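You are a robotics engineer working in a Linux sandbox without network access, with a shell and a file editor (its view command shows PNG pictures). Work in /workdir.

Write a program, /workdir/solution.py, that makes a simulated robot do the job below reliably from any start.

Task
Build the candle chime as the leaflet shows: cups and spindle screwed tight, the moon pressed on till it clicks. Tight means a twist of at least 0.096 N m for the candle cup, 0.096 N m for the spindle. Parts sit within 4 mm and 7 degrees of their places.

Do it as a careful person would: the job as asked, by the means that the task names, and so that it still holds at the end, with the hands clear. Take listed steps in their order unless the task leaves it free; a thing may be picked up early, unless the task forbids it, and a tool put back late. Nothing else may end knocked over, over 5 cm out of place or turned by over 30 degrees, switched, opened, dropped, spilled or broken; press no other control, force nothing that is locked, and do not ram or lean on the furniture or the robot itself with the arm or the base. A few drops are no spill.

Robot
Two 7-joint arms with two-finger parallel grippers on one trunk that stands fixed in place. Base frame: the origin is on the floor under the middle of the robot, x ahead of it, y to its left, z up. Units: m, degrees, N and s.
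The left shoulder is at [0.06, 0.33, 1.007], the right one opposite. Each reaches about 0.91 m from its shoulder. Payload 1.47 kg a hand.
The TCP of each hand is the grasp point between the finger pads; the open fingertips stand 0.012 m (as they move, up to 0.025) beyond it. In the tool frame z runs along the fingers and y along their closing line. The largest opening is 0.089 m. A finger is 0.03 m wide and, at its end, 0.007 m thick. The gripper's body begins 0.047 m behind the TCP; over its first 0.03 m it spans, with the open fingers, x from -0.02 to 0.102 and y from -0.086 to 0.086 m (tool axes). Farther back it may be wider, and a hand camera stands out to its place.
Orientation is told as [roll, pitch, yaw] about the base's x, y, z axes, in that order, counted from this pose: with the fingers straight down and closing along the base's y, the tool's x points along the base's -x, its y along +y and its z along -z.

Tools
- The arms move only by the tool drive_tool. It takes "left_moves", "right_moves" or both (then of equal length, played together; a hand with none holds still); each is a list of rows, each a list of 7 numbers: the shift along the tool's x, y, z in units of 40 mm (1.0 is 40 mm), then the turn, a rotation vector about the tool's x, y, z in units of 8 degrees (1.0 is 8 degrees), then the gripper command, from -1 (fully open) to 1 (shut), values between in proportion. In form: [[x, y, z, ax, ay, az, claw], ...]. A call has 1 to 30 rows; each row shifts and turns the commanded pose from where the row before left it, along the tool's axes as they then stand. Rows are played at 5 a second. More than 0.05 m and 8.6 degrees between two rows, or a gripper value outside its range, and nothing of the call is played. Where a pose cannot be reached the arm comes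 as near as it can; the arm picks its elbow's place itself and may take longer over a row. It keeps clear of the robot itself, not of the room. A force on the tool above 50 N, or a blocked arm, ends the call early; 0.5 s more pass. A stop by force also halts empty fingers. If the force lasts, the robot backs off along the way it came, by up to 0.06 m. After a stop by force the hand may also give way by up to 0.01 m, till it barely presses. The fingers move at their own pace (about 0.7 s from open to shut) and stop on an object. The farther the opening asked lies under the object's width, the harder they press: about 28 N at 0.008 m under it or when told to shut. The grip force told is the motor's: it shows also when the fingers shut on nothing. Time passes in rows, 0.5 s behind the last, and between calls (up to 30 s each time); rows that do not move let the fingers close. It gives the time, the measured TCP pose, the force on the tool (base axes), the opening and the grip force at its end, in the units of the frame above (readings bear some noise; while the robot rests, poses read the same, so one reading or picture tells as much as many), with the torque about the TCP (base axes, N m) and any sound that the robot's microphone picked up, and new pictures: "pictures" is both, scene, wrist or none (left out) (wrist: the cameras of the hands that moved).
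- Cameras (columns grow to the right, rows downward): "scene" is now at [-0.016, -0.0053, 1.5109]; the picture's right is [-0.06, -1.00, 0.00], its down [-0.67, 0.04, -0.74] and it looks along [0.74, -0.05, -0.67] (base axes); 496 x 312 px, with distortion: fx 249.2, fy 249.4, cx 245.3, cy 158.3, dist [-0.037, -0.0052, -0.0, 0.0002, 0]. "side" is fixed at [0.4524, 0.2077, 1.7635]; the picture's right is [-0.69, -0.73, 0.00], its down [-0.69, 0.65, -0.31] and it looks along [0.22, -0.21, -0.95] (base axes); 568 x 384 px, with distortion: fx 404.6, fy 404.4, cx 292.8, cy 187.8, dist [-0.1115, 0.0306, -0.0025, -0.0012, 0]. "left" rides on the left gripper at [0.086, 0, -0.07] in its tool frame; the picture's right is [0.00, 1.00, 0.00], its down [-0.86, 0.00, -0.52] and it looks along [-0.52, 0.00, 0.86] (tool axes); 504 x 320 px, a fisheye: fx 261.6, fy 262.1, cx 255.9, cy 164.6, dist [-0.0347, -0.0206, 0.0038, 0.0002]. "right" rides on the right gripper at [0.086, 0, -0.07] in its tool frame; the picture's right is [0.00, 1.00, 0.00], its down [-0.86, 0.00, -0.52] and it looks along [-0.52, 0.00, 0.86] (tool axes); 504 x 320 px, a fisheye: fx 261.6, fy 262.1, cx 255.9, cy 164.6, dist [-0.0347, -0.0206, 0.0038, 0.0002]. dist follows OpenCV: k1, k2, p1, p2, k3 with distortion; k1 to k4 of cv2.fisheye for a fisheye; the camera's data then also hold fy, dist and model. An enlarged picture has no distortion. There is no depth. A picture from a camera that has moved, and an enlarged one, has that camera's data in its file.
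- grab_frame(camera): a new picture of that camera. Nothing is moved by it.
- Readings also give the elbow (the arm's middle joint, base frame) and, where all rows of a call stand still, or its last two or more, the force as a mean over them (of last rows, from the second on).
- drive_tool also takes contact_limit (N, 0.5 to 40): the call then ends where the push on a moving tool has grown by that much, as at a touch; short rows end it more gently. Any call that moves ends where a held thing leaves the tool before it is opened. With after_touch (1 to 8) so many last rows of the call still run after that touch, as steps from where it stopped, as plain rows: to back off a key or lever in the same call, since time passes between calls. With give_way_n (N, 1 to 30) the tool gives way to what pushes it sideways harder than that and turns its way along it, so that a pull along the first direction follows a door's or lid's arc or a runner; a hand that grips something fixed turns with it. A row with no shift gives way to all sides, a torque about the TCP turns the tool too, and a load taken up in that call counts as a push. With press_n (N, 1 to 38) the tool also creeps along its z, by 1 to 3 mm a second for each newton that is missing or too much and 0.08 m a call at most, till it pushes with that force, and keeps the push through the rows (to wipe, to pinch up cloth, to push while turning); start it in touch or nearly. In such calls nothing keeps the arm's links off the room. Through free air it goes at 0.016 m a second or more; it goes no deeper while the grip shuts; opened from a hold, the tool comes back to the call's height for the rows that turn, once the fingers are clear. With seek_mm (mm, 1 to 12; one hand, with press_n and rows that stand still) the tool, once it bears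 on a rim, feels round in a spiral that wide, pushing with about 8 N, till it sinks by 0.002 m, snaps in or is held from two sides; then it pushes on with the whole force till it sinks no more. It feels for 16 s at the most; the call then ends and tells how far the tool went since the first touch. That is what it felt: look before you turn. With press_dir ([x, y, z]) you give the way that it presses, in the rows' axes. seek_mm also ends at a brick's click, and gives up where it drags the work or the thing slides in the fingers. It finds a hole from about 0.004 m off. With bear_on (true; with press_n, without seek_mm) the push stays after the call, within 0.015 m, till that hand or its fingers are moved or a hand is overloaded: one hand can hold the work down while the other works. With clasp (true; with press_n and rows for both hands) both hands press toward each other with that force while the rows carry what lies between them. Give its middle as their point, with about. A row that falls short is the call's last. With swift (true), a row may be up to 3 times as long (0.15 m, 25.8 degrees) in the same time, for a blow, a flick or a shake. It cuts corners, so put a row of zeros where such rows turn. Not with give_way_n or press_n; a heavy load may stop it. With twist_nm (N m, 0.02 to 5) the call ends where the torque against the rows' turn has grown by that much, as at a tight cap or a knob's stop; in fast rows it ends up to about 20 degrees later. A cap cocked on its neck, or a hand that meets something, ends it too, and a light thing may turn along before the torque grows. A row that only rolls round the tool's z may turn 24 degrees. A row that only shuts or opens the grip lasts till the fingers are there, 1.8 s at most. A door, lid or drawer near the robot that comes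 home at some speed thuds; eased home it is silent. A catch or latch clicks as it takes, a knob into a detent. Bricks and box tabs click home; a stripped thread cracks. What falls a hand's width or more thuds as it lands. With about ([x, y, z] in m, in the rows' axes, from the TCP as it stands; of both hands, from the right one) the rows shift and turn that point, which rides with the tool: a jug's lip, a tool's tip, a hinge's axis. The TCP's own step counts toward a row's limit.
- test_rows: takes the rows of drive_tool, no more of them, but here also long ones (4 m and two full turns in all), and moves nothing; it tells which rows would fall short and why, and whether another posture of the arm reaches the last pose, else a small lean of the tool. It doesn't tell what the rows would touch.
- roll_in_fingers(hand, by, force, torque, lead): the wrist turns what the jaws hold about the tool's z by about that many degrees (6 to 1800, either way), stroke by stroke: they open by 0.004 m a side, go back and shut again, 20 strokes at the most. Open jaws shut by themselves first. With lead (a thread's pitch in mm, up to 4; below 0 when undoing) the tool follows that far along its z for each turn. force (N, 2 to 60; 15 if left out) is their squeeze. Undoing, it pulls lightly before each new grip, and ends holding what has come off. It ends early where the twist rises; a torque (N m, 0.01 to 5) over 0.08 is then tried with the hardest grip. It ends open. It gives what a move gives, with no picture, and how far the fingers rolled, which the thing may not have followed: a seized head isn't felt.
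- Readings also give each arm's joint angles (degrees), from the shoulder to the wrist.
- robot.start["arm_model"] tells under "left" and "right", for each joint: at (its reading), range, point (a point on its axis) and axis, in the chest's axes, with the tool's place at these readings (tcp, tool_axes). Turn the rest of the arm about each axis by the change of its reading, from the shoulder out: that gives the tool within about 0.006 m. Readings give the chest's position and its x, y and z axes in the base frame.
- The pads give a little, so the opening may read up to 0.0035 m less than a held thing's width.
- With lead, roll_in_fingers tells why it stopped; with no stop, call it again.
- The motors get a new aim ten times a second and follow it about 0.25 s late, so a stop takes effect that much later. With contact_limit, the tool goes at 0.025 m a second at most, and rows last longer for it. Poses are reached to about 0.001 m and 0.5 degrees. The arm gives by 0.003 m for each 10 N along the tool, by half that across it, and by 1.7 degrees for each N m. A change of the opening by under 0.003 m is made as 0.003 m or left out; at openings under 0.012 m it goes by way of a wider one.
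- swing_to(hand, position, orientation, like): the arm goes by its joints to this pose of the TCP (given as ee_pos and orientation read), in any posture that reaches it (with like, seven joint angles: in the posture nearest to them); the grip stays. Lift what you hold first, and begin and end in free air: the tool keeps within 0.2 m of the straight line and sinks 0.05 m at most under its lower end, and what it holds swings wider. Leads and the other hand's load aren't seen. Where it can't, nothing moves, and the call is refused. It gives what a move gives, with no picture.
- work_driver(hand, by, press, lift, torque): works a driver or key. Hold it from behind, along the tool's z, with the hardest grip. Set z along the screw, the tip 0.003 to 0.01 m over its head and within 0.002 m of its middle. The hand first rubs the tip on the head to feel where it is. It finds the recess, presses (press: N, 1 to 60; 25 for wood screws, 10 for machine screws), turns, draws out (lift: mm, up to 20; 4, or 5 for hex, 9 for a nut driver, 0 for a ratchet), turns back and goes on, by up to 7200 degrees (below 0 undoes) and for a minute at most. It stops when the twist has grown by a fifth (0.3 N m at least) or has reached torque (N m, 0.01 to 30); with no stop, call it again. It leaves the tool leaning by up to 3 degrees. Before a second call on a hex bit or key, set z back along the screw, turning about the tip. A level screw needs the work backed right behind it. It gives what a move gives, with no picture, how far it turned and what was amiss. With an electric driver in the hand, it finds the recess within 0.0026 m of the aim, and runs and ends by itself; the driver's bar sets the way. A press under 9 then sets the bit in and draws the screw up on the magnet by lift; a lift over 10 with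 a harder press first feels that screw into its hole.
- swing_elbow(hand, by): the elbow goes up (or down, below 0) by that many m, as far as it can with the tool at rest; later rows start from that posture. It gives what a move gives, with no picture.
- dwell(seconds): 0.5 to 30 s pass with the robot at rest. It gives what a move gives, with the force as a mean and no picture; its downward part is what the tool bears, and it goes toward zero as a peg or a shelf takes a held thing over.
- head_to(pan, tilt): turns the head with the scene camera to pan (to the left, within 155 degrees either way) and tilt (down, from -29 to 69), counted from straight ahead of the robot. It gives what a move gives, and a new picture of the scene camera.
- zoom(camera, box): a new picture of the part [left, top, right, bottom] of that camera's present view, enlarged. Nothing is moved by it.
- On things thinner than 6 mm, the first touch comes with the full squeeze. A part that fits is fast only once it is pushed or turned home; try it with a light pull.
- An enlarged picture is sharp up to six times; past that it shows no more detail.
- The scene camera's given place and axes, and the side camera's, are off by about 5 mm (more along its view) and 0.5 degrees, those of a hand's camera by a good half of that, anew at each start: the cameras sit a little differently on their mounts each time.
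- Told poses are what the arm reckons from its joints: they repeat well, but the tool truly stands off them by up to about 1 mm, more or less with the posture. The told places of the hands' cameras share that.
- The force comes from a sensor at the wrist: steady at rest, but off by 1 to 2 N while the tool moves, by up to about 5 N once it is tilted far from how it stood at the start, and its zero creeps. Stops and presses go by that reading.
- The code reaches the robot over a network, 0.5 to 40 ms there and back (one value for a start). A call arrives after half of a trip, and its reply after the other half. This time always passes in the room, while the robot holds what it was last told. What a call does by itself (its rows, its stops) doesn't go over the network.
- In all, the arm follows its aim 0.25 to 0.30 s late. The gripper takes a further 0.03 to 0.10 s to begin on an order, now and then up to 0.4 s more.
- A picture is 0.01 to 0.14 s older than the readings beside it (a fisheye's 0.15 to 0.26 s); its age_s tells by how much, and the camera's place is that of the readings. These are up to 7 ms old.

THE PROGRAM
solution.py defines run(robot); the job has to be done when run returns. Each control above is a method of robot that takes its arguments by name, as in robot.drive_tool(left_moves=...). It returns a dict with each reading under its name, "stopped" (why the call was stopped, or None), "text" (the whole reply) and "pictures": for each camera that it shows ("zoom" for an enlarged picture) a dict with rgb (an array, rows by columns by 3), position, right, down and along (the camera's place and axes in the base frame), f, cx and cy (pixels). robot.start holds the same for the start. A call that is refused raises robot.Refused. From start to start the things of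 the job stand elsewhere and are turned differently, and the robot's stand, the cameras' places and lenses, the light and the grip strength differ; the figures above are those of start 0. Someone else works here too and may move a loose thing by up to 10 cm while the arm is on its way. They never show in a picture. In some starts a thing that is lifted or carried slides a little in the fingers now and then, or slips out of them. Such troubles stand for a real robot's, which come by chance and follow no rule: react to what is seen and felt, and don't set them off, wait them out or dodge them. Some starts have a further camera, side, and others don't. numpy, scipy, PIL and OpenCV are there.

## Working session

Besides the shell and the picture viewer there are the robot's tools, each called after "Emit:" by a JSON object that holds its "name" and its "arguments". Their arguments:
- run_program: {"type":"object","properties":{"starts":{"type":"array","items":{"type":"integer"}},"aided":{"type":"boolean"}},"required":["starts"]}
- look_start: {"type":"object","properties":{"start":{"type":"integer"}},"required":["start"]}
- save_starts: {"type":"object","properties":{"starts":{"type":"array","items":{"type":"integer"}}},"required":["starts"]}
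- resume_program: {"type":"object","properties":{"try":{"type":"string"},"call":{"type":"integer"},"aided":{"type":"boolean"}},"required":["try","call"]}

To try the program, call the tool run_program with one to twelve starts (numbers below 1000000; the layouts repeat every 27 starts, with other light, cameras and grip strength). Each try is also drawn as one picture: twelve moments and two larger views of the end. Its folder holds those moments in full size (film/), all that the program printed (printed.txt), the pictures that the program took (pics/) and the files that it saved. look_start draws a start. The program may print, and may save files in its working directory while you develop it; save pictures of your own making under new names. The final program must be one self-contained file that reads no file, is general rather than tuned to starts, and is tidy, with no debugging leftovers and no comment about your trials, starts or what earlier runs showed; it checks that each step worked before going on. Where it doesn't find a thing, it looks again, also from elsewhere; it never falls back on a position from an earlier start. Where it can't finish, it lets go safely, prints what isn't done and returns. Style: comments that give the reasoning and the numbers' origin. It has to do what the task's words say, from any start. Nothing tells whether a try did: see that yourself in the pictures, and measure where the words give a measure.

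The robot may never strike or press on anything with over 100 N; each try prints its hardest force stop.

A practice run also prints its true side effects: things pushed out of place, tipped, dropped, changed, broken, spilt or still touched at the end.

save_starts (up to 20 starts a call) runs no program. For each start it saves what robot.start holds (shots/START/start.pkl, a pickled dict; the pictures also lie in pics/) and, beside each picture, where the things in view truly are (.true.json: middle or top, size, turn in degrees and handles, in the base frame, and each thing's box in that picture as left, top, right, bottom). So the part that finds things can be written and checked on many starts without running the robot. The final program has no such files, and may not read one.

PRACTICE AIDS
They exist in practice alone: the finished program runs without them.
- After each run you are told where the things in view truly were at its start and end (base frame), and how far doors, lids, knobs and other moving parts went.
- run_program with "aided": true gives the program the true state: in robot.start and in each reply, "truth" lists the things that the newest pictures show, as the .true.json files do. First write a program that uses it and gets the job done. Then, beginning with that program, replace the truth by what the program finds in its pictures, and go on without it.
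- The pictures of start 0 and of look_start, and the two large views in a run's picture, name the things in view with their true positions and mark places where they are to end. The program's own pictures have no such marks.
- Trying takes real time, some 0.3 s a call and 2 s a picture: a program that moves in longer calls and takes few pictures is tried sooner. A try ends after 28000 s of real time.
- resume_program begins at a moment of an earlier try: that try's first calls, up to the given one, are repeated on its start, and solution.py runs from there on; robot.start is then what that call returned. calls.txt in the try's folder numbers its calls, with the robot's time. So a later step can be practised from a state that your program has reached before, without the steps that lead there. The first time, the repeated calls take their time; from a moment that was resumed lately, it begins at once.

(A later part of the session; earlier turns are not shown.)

Emit:
{"name": "run_program", "arguments": {"starts": [1,2,3,4,5,6], "aided": true}}

```text
start 1: the program ran to its end; ended at 6 s after 4 calls; force stops 0; side effects: none; picture: runs/004_start1/film.png
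truly, at the start (base frame, m): chime candle middle [0.587, 0.29, 0.798], turned -90.0 degrees; chime candle middle [0.637, 0.29, 0.798], turned -90.0 degrees; chime candle middle [0.687, 0.29, 0.798], turned -90.0 degrees; chime candle middle [0.737, 0.29, 0.798], turned -90.0 degrees; chime column middle [0.667, 0.22, 0.819], turned -90.0 degrees; bell bar middle [0.837, -0.04, 0.776], turned -90.0 degrees; dome bell middle [0.576, 0.14, 0.757], turned 57.0 degrees; dome bell middle [0.524, -0.114, 0.754], turned 9.0 degrees; star carrier middle [0.782, -0.255, 0.769], turned -90.0 degrees; star striker middle [0.582, -0.375, 0.8], turned -105.0 degrees; star striker middle [0.642, -0.375, 0.8], turned -85.0 degrees; star striker middle [0.702, -0.375, 0.8], turned -65.0 degrees; vane wheel middle [0.792, 0.2, 0.771], turned -90.0 degrees; candle cup middle [0.823, 0.29, 0.764], turned 131.0 degrees; candle cup middle [0.637, -0.182, 0.764], turned 176.0 degrees; candle cup middle [0.563, -0.165, 0.764], turned -111.0 degrees
truly, at the end (base frame, m): chime candle middle [0.587, 0.29, 0.798], turned -90.0 degrees; chime candle middle [0.637, 0.29, 0.798], turned -90.0 degrees; chime candle middle [0.687, 0.29, 0.798], turned -90.0 degrees; chime candle middle [0.737, 0.29, 0.798], turned -90.0 degrees; chime column middle [0.667, 0.22, 0.819], turned -90.0 degrees; bell bar middle [0.837, -0.04, 0.776], turned -90.0 degrees; dome bell middle [0.576, 0.14, 0.757], turned 57.0 degrees; dome bell middle [0.524, -0.114, 0.754], turned 9.0 degrees; star carrier middle [0.782, -0.255, 0.769], turned -90.0 degrees; star striker middle [0.582, -0.375, 0.8], turned -105.0 degrees; star striker middle [0.642, -0.375, 0.8], turned -85.0 degrees; star striker middle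 [0.702, -0.375, 0.8], turned -65.0 degrees; vane wheel middle [0.792, 0.2, 0.771], turned -90.0 degrees; candle cup middle [0.823, 0.29, 0.764], turned 131.0 degrees; candle cup middle [0.637, -0.182, 0.764], turned 176.0 degrees; candle cup middle [0.563, -0.165, 0.764], turned -111.0 degrees
right [0.35, -0.45, 1.05] [0, 0, 0] -> [0.3497, -0.4497, 1.0502] [0.0, 0.0, 0.0] [43.7, -52.0, -42.9, 130.4, -32.4, 92.3, -167.5] None [-0.2, 0.0, 0.0]
left [0.35, 0.45, 1.05] [0, 0, 0] -> [0.3502, 0.4503, 1.0501] [0.1, 0.0, 0.0] [-47.4, -34.7, 18.7, 132.6, 10.6, 80.8, 146.5] None [0.2, 0.2, 0.0]
tray (312, 496, 3) {'position': array([-2.0000e-02, -2.0000e-04,  1.5036e+00]), 'right': array([-0.0016, -1.    ,  0.    ]), 'down': array([-0.7321,  0.0011, -0.6812]), 'along': array([ 0.6812, -0.0011, -0.7321]), 'f': 445.8, 'cx': 239.0, 'cy': 149.7, 'age_s': 0.089}

start 2: the program ran to its end; ended at 5 s after 4 calls; force stops 0; side effects: none; picture: runs/004_start2/film.png
truly, at the start (base frame, m): chime candle middle [0.587, 0.34, 0.798], turned -90.0 degrees; chime candle middle [0.637, 0.34, 0.798], turned -90.0 degrees; chime candle middle [0.687, 0.34, 0.798], turned -90.0 degrees; chime candle middle [0.737, 0.34, 0.798], turned -90.0 degrees; chime column middle [0.667, 0.27, 0.819], turned -90.0 degrees; bell bar middle [0.837, 0.01, 0.776], turned -90.0 degrees; dome bell middle [0.509, 0.262, 0.748], turned -47.0 degrees; dome bell middle [0.527, -0.104, 0.754], turned 29.0 degrees; star carrier middle [0.782, -0.205, 0.769], turned -90.0 degrees; star striker middle [0.582, -0.325, 0.8], turned -105.0 degrees; star striker middle [0.642, -0.325, 0.8], turned -85.0 degrees; star striker middle [0.702, -0.325, 0.8], turned -65.0 degrees; vane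 wheel middle [0.792, 0.25, 0.771], turned -90.0 degrees; candle cup middle [0.536, 0.399, 0.755], turned -144.0 degrees; candle cup middle [0.695, 0.149, 0.764], turned 13.0 degrees; candle cup middle [0.577, -0.213, 0.764], turned 77.0 degrees
truly, at the end (base frame, m): chime candle middle [0.587, 0.34, 0.798], turned -90.0 degrees; chime candle middle [0.637, 0.34, 0.798], turned -90.0 degrees; chime candle middle [0.687, 0.34, 0.798], turned -90.0 degrees; chime candle middle [0.737, 0.34, 0.798], turned -90.0 degrees; chime column middle [0.667, 0.27, 0.819], turned -90.0 degrees; bell bar middle [0.837, 0.01, 0.776], turned -90.0 degrees; dome bell middle [0.509, 0.262, 0.748], turned -47.0 degrees; dome bell middle [0.527, -0.104, 0.754], turned 29.0 degrees; star carrier middle [0.782, -0.205, 0.769], turned -90.0 degrees; star striker middle [0.582, -0.325, 0.8], turned -105.0 degrees; star striker middle [0.642, -0.325, 0.8], turned -85.0 degrees; star striker middle [0.702, -0.325, 0.8], turned -65.0 degrees; vane wheel middle [0.792, 0.25, 0.771], turned -90.0 degrees; candle cup middle [0.536, 0.399, 0.755], turned -144.0 degrees; candle cup middle [0.695, 0.149, 0.764], turned 13.0 degrees; candle cup middle [0.577, -0.213, 0.764], turned 77.0 degrees
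right [0.35, -0.45, 1.05] [0, 0, 0] -> [0.3503, -0.4496, 1.0503] [0.2, 0.0, 0.1] [32.2, -44.8, -37.8, 131.2, -25.4, 87.1, -175.4] None [0.1, 0.2, -0.1]
left [0.35, 0.45, 1.05] [0, 0, 0] -> [0.3496, 0.4501, 1.0493] [-0.1, 0.0, -0.1] [45.7, -53.5, -43.7, 130.3, -33.7, 93.3, -166.2] None [0.2, 0.0, 0.1]
tray (312, 496, 3) {'position': array([-1.9900e-02,  2.0000e-04,  1.5036e+00]), 'right': array([ 0.0017, -1.    ,  0.    ]), 'down': array([-0.7315, -0.0012, -0.6819]), 'along': array([ 0.6819,  0.0011, -0.7315]), 'f': 446.2, 'cx': 238.9, 'cy': 149.7, 'age_s': 0.039}

start 3: the program ran to its end; ended at 5 s after 4 calls; force stops 0; side effects: none; picture: runs/004_start3/film.png
truly, at the start (base frame, m): chime candle middle [0.587, 0.29, 0.798], turned -90.0 degrees; chime candle middle [0.637, 0.29, 0.798], turned -90.0 degrees; chime candle middle [0.687, 0.29, 0.798], turned -90.0 degrees; chime candle middle [0.737, 0.29, 0.798], turned -90.0 degrees; chime column middle [0.667, 0.22, 0.819], turned -90.0 degrees; bell bar middle [0.837, -0.04, 0.776], turned -90.0 degrees; dome bell middle [0.529, -0.159, 0.755], turned -119.0 degrees; dome bell middle [0.616, -0.206, 0.757], turned 116.0 degrees; star carrier middle [0.782, -0.255, 0.769], turned -90.0 degrees; star striker middle [0.582, -0.375, 0.8], turned -105.0 degrees; star striker middle [0.642, -0.375, 0.8], turned -85.0 degrees; star striker middle [0.702, -0.375, 0.8], turned -65.0 degrees; vane wheel middle [0.792, 0.2, 0.771], turned -90.0 degrees; candle cup middle [0.55, 0.321, 0.764], turned 88.0 degrees; candle cup middle [0.729, 0.115, 0.764], turned 1.0 degrees; candle cup middle [0.515, -0.051, 0.755], turned 57.0 degrees
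truly, at the end (base frame, m): chime candle middle [0.587, 0.29, 0.798], turned -90.0 degrees; chime candle middle [0.637, 0.29, 0.798], turned -90.0 degrees; chime candle middle [0.687, 0.29, 0.798], turned -90.0 degrees; chime candle middle [0.737, 0.29, 0.798], turned -90.0 degrees; chime column middle [0.667, 0.22, 0.819], turned -90.0 degrees; bell bar middle [0.837, -0.04, 0.776], turned -90.0 degrees; dome bell middle [0.529, -0.159, 0.755], turned -119.0 degrees; dome bell middle [0.616, -0.206, 0.757], turned 116.0 degrees; star carrier middle [0.782, -0.255, 0.769], turned -90.0 degrees; star striker middle [0.582, -0.375, 0.8], turned -105.0 degrees; star striker middle [0.642, -0.375, 0.8], turned -85.0 degrees; star striker middle [0.702, -0.375, 0.8], turned -65.0 degrees; vane wheel middle [0.792, 0.2, 0.771], turned -90.0 degrees; candle cup middle [0.55, 0.321, 0.764], turned 88.0 degrees; candle cup middle [0.729, 0.115, 0.764], turned 1.0 degrees; candle cup middle [0.515, -0.051, 0.755], turned 57.0 degrees
right [0.35, -0.45, 1.05] [0, 0, 0] -> [0.3496, -0.45, 1.0499] [0.2, -0.3, 0.1] [51.9, -58.7, -45.3, 129.7, -37.6, 97.2, -161.6] None [0.2, 0.3, 0.0]
left [0.35, 0.45, 1.05] [0, 0, 0] -> [0.3494, 0.4495, 1.0497] [0.1, 0.0, 0.0] [-45.9, -34.6, 17.6, 132.7, 9.9, 80.7, 147.1] None [0.0, 0.0, 0.5]
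tray (312, 496, 3) {'position': array([-2.0000e-02,  1.0000e-04,  1.5036e+00]), 'right': array([ 0.0016, -1.    ,  0.    ]), 'down': array([-0.7321, -0.0012, -0.6812]), 'along': array([ 0.6812,  0.0011, -0.7321]), 'f': 445.3, 'cx': 238.6, 'cy': 150.0, 'age_s': 0.052}

start 4: the program ran to its end; ended at 5 s after 4 calls; force stops 0; side effects: none; picture: runs/004_start4/film.png
truly, at the start (base frame, m): chime candle middle [0.587, 0.29, 0.798], turned -90.0 degrees; chime candle middle [0.637, 0.29, 0.798], turned -90.0 degrees; chime candle middle [0.687, 0.29, 0.798], turned -90.0 degrees; chime candle middle [0.737, 0.29, 0.798], turned -90.0 degrees; chime column middle [0.667, 0.22, 0.819], turned -90.0 degrees; bell bar middle [0.837, -0.04, 0.776], turned -90.0 degrees; dome bell middle [0.663, 0.148, 0.757], turned -35.0 degrees; dome bell middle [0.507, 0.042, 0.748], turned -58.0 degrees; star carrier middle [0.782, -0.255, 0.769], turned -90.0 degrees; star striker middle [0.582, -0.375, 0.8], turned -105.0 degrees; star striker middle [0.642, -0.375, 0.8], turned -85.0 degrees; vane wheel middle [0.792, 0.2, 0.771], turned -90.0 degrees; candle cup middle [0.544, 0.401, 0.755], turned -112.0 degrees; candle cup middle [0.516, 0.132, 0.755], turned 96.0 degrees; candle cup middle [0.66, -0.222, 0.764], turned -100.0 degrees; candle cup middle [0.509, -0.156, 0.755], turned 97.0 degrees
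truly, at the end (base frame, m): chime candle middle [0.587, 0.29, 0.798], turned -90.0 degrees; chime candle middle [0.637, 0.29, 0.798], turned -90.0 degrees; chime candle middle [0.687, 0.29, 0.798], turned -90.0 degrees; chime candle middle [0.737, 0.29, 0.798], turned -90.0 degrees; chime column middle [0.667, 0.22, 0.819], turned -90.0 degrees; bell bar middle [0.837, -0.04, 0.776], turned -90.0 degrees; dome bell middle [0.663, 0.148, 0.757], turned -35.0 degrees; dome bell middle [0.507, 0.042, 0.748], turned -58.0 degrees; star carrier middle [0.782, -0.255, 0.769], turned -90.0 degrees; star striker middle [0.582, -0.375, 0.8], turned -105.0 degrees; star striker middle [0.642, -0.375, 0.8], turned -85.0 degrees; star striker middle [0.702, -0.375, 0.8], turned -65.0 degrees; vane wheel middle [0.792, 0.2, 0.771], turned -90.0 degrees; candle cup middle [0.544, 0.401, 0.755], turned -112.0 degrees; candle cup middle [0.516, 0.132, 0.755], turned 96.0 degrees; candle cup middle [0.66, -0.222, 0.764], turned -100.0 degrees
right [0.35, -0.45, 1.05] [0, 0, 0] -> [0.3493, -0.4502, 1.0491] [0.4, 0.0, 0.0] [46.9, -54.6, -44.2, 130.2, -34.4, 94.0, -165.3] None [0.3, 0.5, -0.2]
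left [0.35, 0.45, 1.05] [0, 0, 0] -> [0.3496, 0.4495, 1.05] [-0.2, 0.0, -0.1] [41.2, -50.4, -42.0, 130.7, -30.9, 91.0, -169.3] None [-0.4, -0.3, -0.1]
tray (312, 496, 3) {'position': array([-1.9900e-02, -1.0000e-04,  1.5037e+00]), 'right': array([-0.001, -1.   ,  0.   ]), 'down': array([-7.310e-01,  7.000e-04, -6.823e-01]), 'along': array([ 6.823e-01, -7.000e-04, -7.310e-01]), 'f': 445.2, 'cx': 238.9, 'cy': 148.7, 'age_s': 0.048}

start 5: the program ran to its end; ended at 5 s after 4 calls; force stops 0; side effects: none; picture: runs/004_start5/film.png
truly, at the start (base frame, m): chime candle middle [0.587, 0.29, 0.798], turned -90.0 degrees; chime candle middle [0.637, 0.29, 0.798], turned -90.0 degrees; chime candle middle [0.687, 0.29, 0.798], turned -90.0 degrees; chime candle middle [0.737, 0.29, 0.798], turned -90.0 degrees; chime column middle [0.667, 0.22, 0.819], turned -90.0 degrees; bell bar middle [0.837, -0.04, 0.776], turned -90.0 degrees; dome bell middle [0.593, 0.091, 0.757], turned -132.0 degrees; dome bell middle [0.528, 0.104, 0.755], turned -102.0 degrees; star carrier middle [0.782, -0.255, 0.769], turned -90.0 degrees; star striker middle [0.582, -0.375, 0.8], turned -105.0 degrees; star striker middle [0.642, -0.375, 0.8], turned -85.0 degrees; star striker middle [0.702, -0.375, 0.8], turned -65.0 degrees; vane wheel middle [0.792, 0.2, 0.771], turned -90.0 degrees; candle cup middle [0.648, 0.337, 0.764], turned -98.0 degrees; candle cup middle [0.673, 0.165, 0.764], turned -165.0 degrees; candle cup middle [0.671, -0.199, 0.764], turned 45.0 degrees
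truly, at the end (base frame, m): chime candle middle [0.587, 0.29, 0.798], turned -90.0 degrees; chime candle middle [0.637, 0.29, 0.798], turned -90.0 degrees; chime candle middle [0.687, 0.29, 0.798], turned -90.0 degrees; chime candle middle [0.737, 0.29, 0.798], turned -90.0 degrees; chime column middle [0.667, 0.22, 0.819], turned -90.0 degrees; bell bar middle [0.837, -0.04, 0.776], turned -90.0 degrees; dome bell middle [0.593, 0.091, 0.757], turned -132.0 degrees; dome bell middle [0.528, 0.104, 0.755], turned -102.0 degrees; star carrier middle [0.782, -0.255, 0.769], turned -90.0 degrees; star striker middle [0.582, -0.375, 0.8], turned -105.0 degrees; star striker middle [0.642, -0.375, 0.8], turned -85.0 degrees; star striker middle [0.702, -0.375, 0.8], turned -65.0 degrees; vane wheel middle [0.792, 0.2, 0.771], turned -90.0 degrees; candle cup middle [0.648, 0.337, 0.764], turned -98.0 degrees; candle cup middle [0.673, 0.165, 0.764], turned -165.0 degrees; candle cup middle [0.671, -0.199, 0.764], turned 45.0 degrees
right [0.35, -0.45, 1.05] [0, 0, 0] -> [0.3499, -0.4501, 1.05] [0.1, -0.2, 0.2] [52.3, -58.9, -45.4, 129.6, -37.9, 97.5, -161.5] None [-0.1, 0.0, 0.4]
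left [0.35, 0.45, 1.05] [0, 0, 0] -> [0.3497, 0.4501, 1.0509] [0.1, -0.3, 0.1] [60.2, -65.8, -46.1, 128.7, -42.8, 103.4, -155.2] None [0.0, 0.5, 0.3]
tray (312, 496, 3) {'position': array([-0.0199, -0.    ,  1.5037]), 'right': array([ 0., -1.,  0.]), 'down': array([-0.7309,  0.    , -0.6824]), 'along': array([ 0.6824,  0.    , -0.7309]), 'f': 447.4, 'cx': 238.8, 'cy': 148.6, 'age_s': 0.024}

start 6: the program ran to its end; ended at 6 s after 4 calls; force stops 0; side effects: none; picture: runs/004_start6/film.png
truly, at the start (base frame, m): chime candle middle [0.587, 0.29, 0.798], turned -90.0 degrees; chime candle middle [0.637, 0.29, 0.798], turned -90.0 degrees; chime candle middle [0.687, 0.29, 0.798], turned -90.0 degrees; chime candle middle [0.737, 0.29, 0.798], turned -90.0 degrees; chime column middle [0.667, 0.22, 0.819], turned -90.0 degrees; bell bar middle [0.837, -0.04, 0.776], turned -90.0 degrees; dome bell middle [0.702, 0.097, 0.757], turned 28.0 degrees; dome bell middle [0.51, -0.348, 0.748], turned 38.0 degrees; star carrier middle [0.782, -0.255, 0.769], turned -90.0 degrees; star striker middle [0.582, -0.375, 0.8], turned -105.0 degrees; star striker middle [0.642, -0.375, 0.8], turned -85.0 degrees; star striker middle [0.702, -0.375, 0.8], turned -65.0 degrees; vane wheel middle [0.792, 0.2, 0.771], turned -90.0 degrees; candle cup middle [0.73, 0.337, 0.764], turned 80.0 degrees; candle cup middle [0.609, 0.097, 0.764], turned 176.0 degrees; candle cup middle [0.54, -0.208, 0.764], turned 6.0 degrees
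truly, at the end (base frame, m): chime candle middle [0.587, 0.29, 0.798], turned -90.0 degrees; chime candle middle [0.637, 0.29, 0.798], turned -90.0 degrees; chime candle middle [0.687, 0.29, 0.798], turned -90.0 degrees; chime candle middle [0.737, 0.29, 0.798], turned -90.0 degrees; chime column middle [0.667, 0.22, 0.819], turned -90.0 degrees; bell bar middle [0.837, -0.04, 0.776], turned -90.0 degrees; dome bell middle [0.702, 0.097, 0.757], turned 28.0 degrees; dome bell middle [0.51, -0.348, 0.748], turned 38.0 degrees; star carrier middle [0.782, -0.255, 0.769], turned -90.0 degrees; star striker middle [0.582, -0.375, 0.8], turned -105.0 degrees; star striker middle [0.642, -0.375, 0.8], turned -85.0 degrees; star striker middle [0.702, -0.375, 0.8], turned -65.0 degrees; vane wheel middle [0.792, 0.2, 0.771], turned -90.0 degrees; candle cup middle [0.73, 0.337, 0.764], turned 80.0 degrees; candle cup middle [0.609, 0.097, 0.764], turned 176.0 degrees; candle cup middle [0.54, -0.208, 0.764], turned 6.0 degrees
right [0.35, -0.45, 1.05] [0, 0, 0] -> [0.3503, -0.4495, 1.05] [-0.1, 0.0, 0.0] [53.6, -59.5, -45.6, 129.3, -38.6, 98.3, -160.3] None [-0.1, -0.1, 0.1]
left [0.35, 0.45, 1.05] [0, 0, 0] -> [0.3501, 0.449, 1.0497] [0.1, 0.0, 0.0] [-46.0, -34.6, 17.7, 132.8, 10.0, 80.6, 147.2] None [-0.2, 0.0, 0.1]
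tray (312, 496, 3) {'position': array([-2.0000e-02, -1.0000e-04,  1.5036e+00]), 'right': array([-8.e-04, -1.e+00,  0.e+00]), 'down': array([-7.318e-01,  6.000e-04, -6.815e-01]), 'along': array([ 6.815e-01, -5.000e-04, -7.318e-01]), 'f': 445.2, 'cx': 239.0, 'cy': 149.7, 'age_s': 0.039}
```

Emit:
{"name": "run_program", "arguments": {"starts": [7,8,9,10,11,12,13], "aided": true}}

```text
start 7: the program ran to its end; ended at 4 s after 4 calls; force stops 0; side effects: none; picture: runs/005_start7/film.png
truly, at the start (base frame, m): chime candle middle [0.587, 0.34, 0.798], turned -90.0 degrees; chime candle middle [0.637, 0.34, 0.798], turned -90.0 degrees; chime candle middle [0.687, 0.34, 0.798], turned -90.0 degrees; chime candle middle [0.737, 0.34, 0.798], turned -90.0 degrees; chime column middle [0.667, 0.27, 0.819], turned -90.0 degrees; bell bar middle [0.837, 0.01, 0.776], turned -90.0 degrees; dome bell middle [0.678, 0.175, 0.757], turned -124.0 degrees; dome bell middle [0.523, -0.261, 0.753], turned 110.0 degrees; star carrier middle [0.782, -0.205, 0.769], turned -90.0 degrees; star striker middle [0.582, -0.325, 0.8], turned -105.0 degrees; star striker middle [0.642, -0.325, 0.8], turned -85.0 degrees; star striker middle [0.702, -0.325, 0.8], turned -65.0 degrees; vane wheel middle [0.792, 0.25, 0.771], turned -90.0 degrees; candle cup middle [0.602, 0.432, 0.755], turned 107.0 degrees; candle cup middle [0.509, 0.246, 0.755], turned 150.0 degrees; candle cup middle [0.553, -0.138, 0.764], turned -148.0 degrees
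truly, at the end (base frame, m): chime candle middle [0.587, 0.34, 0.798], turned -90.0 degrees; chime candle middle [0.637, 0.34, 0.798], turned -90.0 degrees; chime candle middle [0.687, 0.34, 0.798], turned -90.0 degrees; chime candle middle [0.737, 0.34, 0.798], turned -90.0 degrees; chime column middle [0.667, 0.27, 0.819], turned -90.0 degrees; bell bar middle [0.837, 0.01, 0.776], turned -90.0 degrees; dome bell middle [0.678, 0.175, 0.757], turned -124.0 degrees; dome bell middle [0.523, -0.261, 0.753], turned 110.0 degrees; star carrier middle [0.782, -0.205, 0.769], turned -90.0 degrees; star striker middle [0.582, -0.325, 0.8], turned -105.0 degrees; star striker middle [0.642, -0.325, 0.8], turned -85.0 degrees; star striker middle [0.702, -0.325, 0.8], turned -65.0 degrees; vane wheel middle [0.792, 0.25, 0.771], turned -90.0 degrees; candle cup middle [0.602, 0.432, 0.755], turned 107.0 degrees; candle cup middle [0.509, 0.246, 0.755], turned 150.0 degrees; candle cup middle [0.553, -0.138, 0.764], turned -148.0 degrees
right [0.35, -0.45, 1.05] [0, 0, 0] -> [0.3497, -0.4502, 1.0496] [0.0, 0.2, 0.0] [-52.0, -35.6, 22.0, 132.4, 12.6, 81.5, 144.3] None [0.1, -0.4, -0.2]
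left [0.35, 0.45, 1.05] [0, 0, 0] -> [0.3498, 0.4502, 1.0489] [-0.1, 0.1, 0.0] [46.3, -53.8, -43.9, 130.2, -34.1, 93.6, -165.7] None [-0.1, 0.8, 0.5]
tray (312, 496, 3) {'position': array([-1.9800e-02, -1.0000e-04,  1.5037e+00]), 'right': array([-0.0014, -1.    ,  0.    ]), 'down': array([-0.7307,  0.001 , -0.6827]), 'along': array([ 0.6827, -0.0009, -0.7307]), 'f': 444.7, 'cx': 239.4, 'cy': 149.3, 'age_s': 0.107}

start 8: the program ran to its end; ended at 5 s after 4 calls; force stops 0; side effects: none; picture: runs/005_start8/film.png
truly, at the start (base frame, m): chime candle middle [0.587, 0.19, 0.798], turned -90.0 degrees; chime candle middle [0.637, 0.19, 0.798], turned -90.0 degrees; chime candle middle [0.687, 0.19, 0.798], turned -90.0 degrees; chime candle middle [0.737, 0.19, 0.798], turned -90.0 degrees; chime column middle [0.667, 0.12, 0.819], turned -90.0 degrees; bell bar middle [0.837, -0.14, 0.776], turned -90.0 degrees; dome bell middle [0.717, -0.008, 0.757], turned -49.0 degrees; dome bell middle [0.527, -0.366, 0.754], turned -123.0 degrees; star carrier middle [0.782, -0.355, 0.769], turned -90.0 degrees; star striker middle [0.582, -0.475, 0.8], turned -105.0 degrees; star striker middle [0.642, -0.475, 0.8], turned -85.0 degrees; vane wheel middle [0.792, 0.1, 0.771], turned -90.0 degrees; candle cup middle [0.728, 0.269, 0.755], turned 102.0 degrees; candle cup middle [0.685, 0.05, 0.764], turned 27.0 degrees; candle cup middle [0.681, -0.277, 0.764], turned 179.0 degrees; candle cup middle [0.603, -0.374, 0.764], turned 123.0 degrees
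truly, at the end (base frame, m): chime candle middle [0.587, 0.19, 0.798], turned -90.0 degrees; chime candle middle [0.637, 0.19, 0.798], turned -90.0 degrees; chime candle middle [0.687, 0.19, 0.798], turned -90.0 degrees; chime candle middle [0.737, 0.19, 0.798], turned -90.0 degrees; chime column middle [0.667, 0.12, 0.819], turned -90.0 degrees; bell bar middle [0.837, -0.14, 0.776], turned -90.0 degrees; dome bell middle [0.717, -0.008, 0.757], turned -49.0 degrees; dome bell middle [0.527, -0.366, 0.754], turned -123.0 degrees; star carrier middle [0.782, -0.355, 0.769], turned -90.0 degrees; star striker middle [0.582, -0.475, 0.8], turned -105.0 degrees; star striker middle [0.642, -0.475, 0.8], turned -85.0 degrees; star striker middle [0.702, -0.475, 0.8], turned -65.0 degrees; vane wheel middle [0.792, 0.1, 0.771], turned -90.0 degrees; candle cup middle [0.728, 0.269, 0.755], turned 102.0 degrees; candle cup middle [0.685, 0.05, 0.764], turned 27.0 degrees; candle cup middle [0.681, -0.277, 0.764], turned 179.0 degrees
right [0.35, -0.45, 1.05] [0, 0, 0] -> [0.35, -0.4497, 1.0493] [0.1, -0.1, 0.1] [61.6, -66.8, -46.5, 128.4, -43.4, 104.4, -154.4] None [0.0, 0.2, 0.0]
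left [0.35, 0.45, 1.05] [0, 0, 0] -> [0.3495, 0.4498, 1.0501] [0.3, 0.0, 0.0] [-18.7, -32.7, -2.7, 133.0, -1.8, 79.6, 159.3] None [0.4, -0.1, -0.3]
tray (312, 496, 3) {'position': array([-0.0198, -0.    ,  1.5037]), 'right': array([-3.e-04, -1.e+00,  0.e+00]), 'down': array([-7.307e-01,  2.000e-04, -6.826e-01]), 'along': array([ 6.826e-01, -2.000e-04, -7.307e-01]), 'f': 445.3, 'cx': 238.8, 'cy': 148.4, 'age_s': 0.09}

start 9: the program ran to its end; ended at 6 s after 4 calls; force stops 0; side effects: none; picture: runs/005_start9/film.png
truly, at the start (base frame, m): chime candle middle [0.587, 0.19, 0.798], turned -90.0 degrees; chime candle middle [0.637, 0.19, 0.798], turned -90.0 degrees; chime candle middle [0.687, 0.19, 0.798], turned -90.0 degrees; chime candle middle [0.737, 0.19, 0.798], turned -90.0 degrees; chime column middle [0.667, 0.12, 0.819], turned -90.0 degrees; bell bar middle [0.837, -0.14, 0.776], turned -90.0 degrees; dome bell middle [0.569, -0.003, 0.757], turned 122.0 degrees; dome bell middle [0.524, -0.267, 0.754], turned -43.0 degrees; star carrier middle [0.782, -0.355, 0.769], turned -90.0 degrees; star striker middle [0.582, -0.475, 0.8], turned -105.0 degrees; star striker middle [0.642, -0.475, 0.8], turned -85.0 degrees; star striker middle [0.702, -0.475, 0.8], turned -65.0 degrees; vane wheel middle [0.792, 0.1, 0.771], turned -90.0 degrees; candle cup middle [0.659, 0.293, 0.755], turned 24.0 degrees; candle cup middle [0.705, 0.052, 0.764], turned -134.0 degrees; candle cup middle [0.66, -0.345, 0.764], turned -96.0 degrees
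truly, at the end (base frame, m): chime candle middle [0.587, 0.19, 0.798], turned -90.0 degrees; chime candle middle [0.637, 0.19, 0.798], turned -90.0 degrees; chime candle middle [0.687, 0.19, 0.798], turned -90.0 degrees; chime candle middle [0.737, 0.19, 0.798], turned -90.0 degrees; chime column middle [0.667, 0.12, 0.819], turned -90.0 degrees; bell bar middle [0.837, -0.14, 0.776], turned -90.0 degrees; dome bell middle [0.569, -0.003, 0.757], turned 122.0 degrees; dome bell middle [0.524, -0.267, 0.754], turned -43.0 degrees; star carrier middle [0.782, -0.355, 0.769], turned -90.0 degrees; star striker middle [0.582, -0.475, 0.8], turned -105.0 degrees; star striker middle [0.642, -0.475, 0.8], turned -85.0 degrees; star striker middle [0.702, -0.475, 0.8], turned -65.0 degrees; vane wheel middle [0.792, 0.1, 0.771], turned -90.0 degrees; candle cup middle [0.659, 0.293, 0.755], turned 24.0 degrees; candle cup middle [0.705, 0.052, 0.764], turned -134.0 degrees; candle cup middle [0.66, -0.345, 0.764], turned -96.0 degrees
right [0.35, -0.45, 1.05] [0, 0, 0] -> [0.3496, -0.4498, 1.0498] [0.1, 0.1, 0.1] [54.1, -60.1, -45.8, 129.3, -38.8, 98.7, -160.1] None [-0.6, -0.1, -0.3]
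left [0.35, 0.45, 1.05] [0, 0, 0] -> [0.3503, 0.4493, 1.0496] [0.0, 0.0, 0.0] [38.0, -48.1, -40.5, 131.0, -28.9, 89.4, -171.4] None [-0.1, 0.2, 0.1]
tray (312, 496, 3) {'position': array([-2.0000e-02, -2.0000e-04,  1.5036e+00]), 'right': array([-0.0025, -1.    ,  0.    ]), 'down': array([-0.7323,  0.0018, -0.681 ]), 'along': array([ 0.681 , -0.0017, -0.7323]), 'f': 447.1, 'cx': 239.4, 'cy': 149.3, 'age_s': 0.025}

start 10: the program ran to its end; ended at 4 s after 4 calls; force stops 0; side effects: none; picture: runs/005_start10/film.png
truly, at the start (base frame, m): chime candle middle [0.587, 0.29, 0.798], turned -90.0 degrees; chime candle middle [0.637, 0.29, 0.798], turned -90.0 degrees; chime candle middle [0.687, 0.29, 0.798], turned -90.0 degrees; chime candle middle [0.737, 0.29, 0.798], turned -90.0 degrees; chime column middle [0.667, 0.22, 0.819], turned -90.0 degrees; bell bar middle [0.837, -0.04, 0.776], turned -90.0 degrees; dome bell middle [0.551, -0.177, 0.757], turned 52.0 degrees; dome bell middle [0.617, -0.175, 0.757], turned -90.0 degrees; star carrier middle [0.782, -0.255, 0.769], turned -90.0 degrees; star striker middle [0.582, -0.375, 0.8], turned -105.0 degrees; star striker middle [0.642, -0.375, 0.8], turned -85.0 degrees; star striker middle [0.702, -0.375, 0.8], turned -65.0 degrees; vane wheel middle [0.792, 0.2, 0.771], turned -90.0 degrees; candle cup middle [0.622, 0.228, 0.764], turned 14.0 degrees; candle cup middle [0.511, -0.014, 0.755], turned -85.0 degrees; candle cup middle [0.556, -0.248, 0.764], turned 144.0 degrees
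truly, at the end (base frame, m): chime candle middle [0.587, 0.29, 0.798], turned -90.0 degrees; chime candle middle [0.637, 0.29, 0.798], turned -90.0 degrees; chime candle middle [0.687, 0.29, 0.798], turned -90.0 degrees; chime candle middle [0.737, 0.29, 0.798], turned -90.0 degrees; chime column middle [0.667, 0.22, 0.819], turned -90.0 degrees; bell bar middle [0.837, -0.04, 0.776], turned -90.0 degrees; dome bell middle [0.551, -0.177, 0.757], turned 52.0 degrees; dome bell middle [0.617, -0.175, 0.757], turned -90.0 degrees; star carrier middle [0.782, -0.255, 0.769], turned -90.0 degrees; star striker middle [0.582, -0.375, 0.8], turned -105.0 degrees; star striker middle [0.642, -0.375, 0.8], turned -85.0 degrees; star striker middle [0.702, -0.375, 0.8], turned -65.0 degrees; vane wheel middle [0.792, 0.2, 0.771], turned -90.0 degrees; candle cup middle [0.622, 0.228, 0.764], turned 14.0 degrees; candle cup middle [0.511, -0.014, 0.755], turned -85.0 degrees; candle cup middle [0.556, -0.248, 0.764], turned 144.0 degrees
right [0.35, -0.45, 1.05] [0, 0, 0] -> [0.3502, -0.4497, 1.0503] [-0.1, 0.1, 0.1] [-44.6, -34.2, 16.7, 132.6, 9.3, 80.6, 147.7] None [-0.4, -0.1, 0.1]
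left [0.35, 0.45, 1.05] [0, 0, 0] -> [0.3504, 0.4499, 1.0496] [-0.1, 0.0, -0.1] [43.2, -51.5, -42.9, 130.4, -32.1, 91.9, -168.1] None [0.0, -0.8, 0.0]
tray (312, 496, 3) {'position': array([-2.0000e-02,  2.0000e-04,  1.5037e+00]), 'right': array([ 0.0019, -1.    ,  0.    ]), 'down': array([-0.7312, -0.0014, -0.6821]), 'along': array([ 0.6821,  0.0013, -0.7313]), 'f': 445.5, 'cx': 238.2, 'cy': 148.9, 'age_s': 0.023}

start 11: the program ran to its end; ended at 4 s after 4 calls; force stops 0; side effects: none; picture: runs/005_start11/film.png
truly, at the start (base frame, m): chime candle middle [0.587, 0.29, 0.798], turned -90.0 degrees; chime candle middle [0.637, 0.29, 0.798], turned -90.0 degrees; chime candle middle [0.687, 0.29, 0.798], turned -90.0 degrees; chime candle middle [0.737, 0.29, 0.798], turned -90.0 degrees; chime column middle [0.667, 0.22, 0.819], turned -90.0 degrees; bell bar middle [0.837, -0.04, 0.776], turned -90.0 degrees; dome bell middle [0.745, 0.098, 0.757], turned -173.0 degrees; dome bell middle [0.607, -0.159, 0.757], turned 163.0 degrees; star carrier middle [0.782, -0.255, 0.769], turned -90.0 degrees; star striker middle [0.582, -0.375, 0.8], turned -105.0 degrees; star striker middle [0.642, -0.375, 0.8], turned -85.0 degrees; vane wheel middle [0.792, 0.2, 0.771], turned -90.0 degrees; candle cup middle [0.77, 0.373, 0.755], turned -64.0 degrees; candle cup middle [0.511, 0.196, 0.755], turned 155.0 degrees; candle cup middle [0.514, -0.131, 0.755], turned -131.0 degrees; candle cup middle [0.512, -0.331, 0.755], turned 165.0 degrees
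truly, at the end (base frame, m): chime candle middle [0.587, 0.29, 0.798], turned -90.0 degrees; chime candle middle [0.637, 0.29, 0.798], turned -90.0 degrees; chime candle middle [0.687, 0.29, 0.798], turned -90.0 degrees; chime candle middle [0.737, 0.29, 0.798], turned -90.0 degrees; chime column middle [0.667, 0.22, 0.819], turned -90.0 degrees; bell bar middle [0.837, -0.04, 0.776], turned -90.0 degrees; dome bell middle [0.745, 0.098, 0.757], turned -173.0 degrees; dome bell middle [0.607, -0.159, 0.757], turned 163.0 degrees; star carrier middle [0.782, -0.255, 0.769], turned -90.0 degrees; star striker middle [0.582, -0.375, 0.8], turned -105.0 degrees; star striker middle [0.642, -0.375, 0.8], turned -85.0 degrees; star striker middle [0.702, -0.375, 0.8], turned -65.0 degrees; vane wheel middle [0.792, 0.2, 0.771], turned -90.0 degrees; candle cup middle [0.77, 0.373, 0.755], turned -64.0 degrees; candle cup middle [0.511, 0.196, 0.755], turned 155.0 degrees; candle cup middle [0.514, -0.131, 0.755], turned -131.0 degrees
right [0.35, -0.45, 1.05] [0, 0, 0] -> [0.3498, -0.45, 1.0504] [-0.1, 0.0, 0.0] [-33.2, -32.9, 8.1, 132.8, 4.4, 79.9, 152.9] None [-0.3, -0.1, -0.1]
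left [0.35, 0.45, 1.05] [0, 0, 0] -> [0.3499, 0.4498, 1.0493] [0.1, 0.0, 0.0] [-34.0, -33.0, 8.8, 133.0, 4.7, 79.7, 152.5] None [0.3, 0.0, 0.2]
tray (312, 496, 3) {'position': array([-1.9900e-02,  1.0000e-04,  1.5036e+00]), 'right': array([ 0.0012, -1.    ,  0.    ]), 'down': array([-0.7312, -0.0009, -0.6821]), 'along': array([ 0.6821,  0.0008, -0.7312]), 'f': 445.8, 'cx': 238.7, 'cy': 148.5, 'age_s': 0.021}

start 12: the program ran to its end; ended at 4 s after 4 calls; force stops 0; side effects: none; picture: runs/005_start12/film.png
truly, at the start (base frame, m): chime candle middle [0.587, 0.34, 0.798], turned -90.0 degrees; chime candle middle [0.637, 0.34, 0.798], turned -90.0 degrees; chime candle middle [0.687, 0.34, 0.798], turned -90.0 degrees; chime candle middle [0.737, 0.34, 0.798], turned -90.0 degrees; chime column middle [0.667, 0.27, 0.819], turned -90.0 degrees; bell bar middle [0.837, 0.01, 0.776], turned -90.0 degrees; dome bell middle [0.569, 0.164, 0.757], turned -120.0 degrees; dome bell middle [0.521, -0.16, 0.753], turned 151.0 degrees; star carrier middle [0.782, -0.205, 0.769], turned -90.0 degrees; star striker middle [0.582, -0.325, 0.8], turned -105.0 degrees; star striker middle [0.642, -0.325, 0.8], turned -85.0 degrees; star striker middle [0.702, -0.325, 0.8], turned -65.0 degrees; vane wheel middle [0.792, 0.25, 0.771], turned -90.0 degrees; candle cup middle [0.79, 0.344, 0.764], turned 44.0 degrees; candle cup middle [0.516, 0.033, 0.755], turned -100.0 degrees; candle cup middle [0.66, -0.124, 0.764], turned -170.0 degrees
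truly, at the end (base frame, m): chime candle middle [0.587, 0.34, 0.798], turned -90.0 degrees; chime candle middle [0.637, 0.34, 0.798], turned -90.0 degrees; chime candle middle [0.687, 0.34, 0.798], turned -90.0 degrees; chime candle middle [0.737, 0.34, 0.798], turned -90.0 degrees; chime column middle [0.667, 0.27, 0.819], turned -90.0 degrees; bell bar middle [0.837, 0.01, 0.776], turned -90.0 degrees; dome bell middle [0.569, 0.164, 0.757], turned -120.0 degrees; dome bell middle [0.521, -0.16, 0.753], turned 151.0 degrees; star carrier middle [0.782, -0.205, 0.769], turned -90.0 degrees; star striker middle [0.582, -0.325, 0.8], turned -105.0 degrees; star striker middle [0.642, -0.325, 0.8], turned -85.0 degrees; star striker middle [0.702, -0.325, 0.8], turned -65.0 degrees; vane wheel middle [0.792, 0.25, 0.771], turned -90.0 degrees; candle cup middle [0.79, 0.344, 0.764], turned 44.0 degrees; candle cup middle [0.516, 0.033, 0.755], turned -100.0 degrees; candle cup middle [0.66, -0.124, 0.764], turned -170.0 degrees
right [0.35, -0.45, 1.05] [0, 0, 0] -> [0.3503, -0.4496, 1.0501] [-0.1, 0.1, 0.0] [-50.3, -35.2, 20.8, 132.5, 11.9, 81.2, 145.1] None [-0.1, -0.3, -0.4]
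left [0.35, 0.45, 1.05] [0, 0, 0] -> [0.3499, 0.4502, 1.0498] [-0.2, -0.1, 0.0] [43.0, -51.5, -42.8, 130.5, -32.0, 91.8, -168.2] None [-0.1, -0.3, -0.1]
tray (312, 496, 3) {'position': array([-2.0000e-02, -1.0000e-04,  1.5036e+00]), 'right': array([-8.e-04, -1.e+00,  0.e+00]), 'down': array([-7.321e-01,  6.000e-04, -6.812e-01]), 'along': array([ 6.812e-01, -5.000e-04, -7.321e-01]), 'f': 446.3, 'cx': 239.5, 'cy': 149.4, 'age_s': 0.114}

start 13: the program ran to its end; ended at 5 s after 4 calls; force stops 0; side effects: none; picture: runs/005_start13/film.png
truly, at the start (base frame, m): chime candle middle [0.587, 0.19, 0.798], turned -90.0 degrees; chime candle middle [0.637, 0.19, 0.798], turned -90.0 degrees; chime candle middle [0.687, 0.19, 0.798], turned -90.0 degrees; chime candle middle [0.737, 0.19, 0.798], turned -90.0 degrees; chime column middle [0.667, 0.12, 0.819], turned -90.0 degrees; bell bar middle [0.837, -0.14, 0.776], turned -90.0 degrees; dome bell middle [0.688, 0.045, 0.757], turned 26.0 degrees; dome bell middle [0.515, -0.255, 0.748], turned -150.0 degrees; star carrier middle [0.782, -0.355, 0.769], turned -90.0 degrees; star striker middle [0.582, -0.475, 0.8], turned -105.0 degrees; star striker middle [0.642, -0.475, 0.8], turned -85.0 degrees; vane wheel middle [0.792, 0.1, 0.771], turned -90.0 degrees; candle cup middle [0.706, 0.236, 0.764], turned 33.0 degrees; candle cup middle [0.507, -0.061, 0.755], turned 140.0 degrees; candle cup middle [0.6, -0.39, 0.764], turned 51.0 degrees; candle cup middle [0.503, -0.395, 0.753], turned 95.0 degrees
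truly, at the end (base frame, m): chime candle middle [0.587, 0.19, 0.798], turned -90.0 degrees; chime candle middle [0.637, 0.19, 0.798], turned -90.0 degrees; chime candle middle [0.687, 0.19, 0.798], turned -90.0 degrees; chime candle middle [0.737, 0.19, 0.798], turned -90.0 degrees; chime column middle [0.667, 0.12, 0.819], turned -90.0 degrees; bell bar middle [0.837, -0.14, 0.776], turned -90.0 degrees; dome bell middle [0.688, 0.045, 0.757], turned 26.0 degrees; dome bell middle [0.515, -0.255, 0.748], turned -150.0 degrees; star carrier middle [0.782, -0.355, 0.769], turned -90.0 degrees; star striker middle [0.582, -0.475, 0.8], turned -105.0 degrees; star striker middle [0.642, -0.475, 0.8], turned -85.0 degrees; star striker middle [0.702, -0.475, 0.8], turned -65.0 degrees; vane wheel middle [0.792, 0.1, 0.771], turned -90.0 degrees; candle cup middle [0.706, 0.236, 0.764], turned 33.0 degrees; candle cup middle [0.507, -0.061, 0.755], turned 140.0 degrees; candle cup middle [0.6, -0.39, 0.764], turned 51.0 degrees
right [0.35, -0.45, 1.05] [0, 0, 0] -> [0.3492, -0.4501, 1.0498] [0.1, 0.0, 0.1] [63.1, -68.3, -46.4, 128.2, -44.3, 105.9, -153.2] None [0.6, 0.0, 0.1]
left [0.35, 0.45, 1.05] [0, 0, 0] -> [0.35, 0.4501, 1.0499] [0.1, 0.0, 0.0] [-18.5, -32.6, -3.0, 132.9, -1.7, 79.6, 159.3] None [0.0, 0.3, 0.0]
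tray (312, 496, 3) {'position': array([-2.0000e-02, -1.0000e-04,  1.5036e+00]), 'right': array([-8.e-04, -1.e+00,  0.e+00]), 'down': array([-7.316e-01,  6.000e-04, -6.817e-01]), 'along': array([ 6.817e-01, -5.000e-04, -7.316e-01]), 'f': 445.1, 'cx': 239.0, 'cy': 149.7, 'age_s': 0.049}
```

```bash
cd /workdir; python3 - <<'E'
from PIL import Image
import glob
fs=[glob.glob(f'runs/00[45]_start{s}/tray.png')[0] for s in range(1,14)]
ims=[Image.open(f).crop((20,50,476,270)).resize((638,308),Image.LANCZOS) for f in fs]
o=Image.new('RGB',(638*3,308*5))
for k,i in enumerate(ims): o.paste(i,(k%3*638,k//3*308))
o.save('pics/m.png')
E
```

```text
(no output)
```

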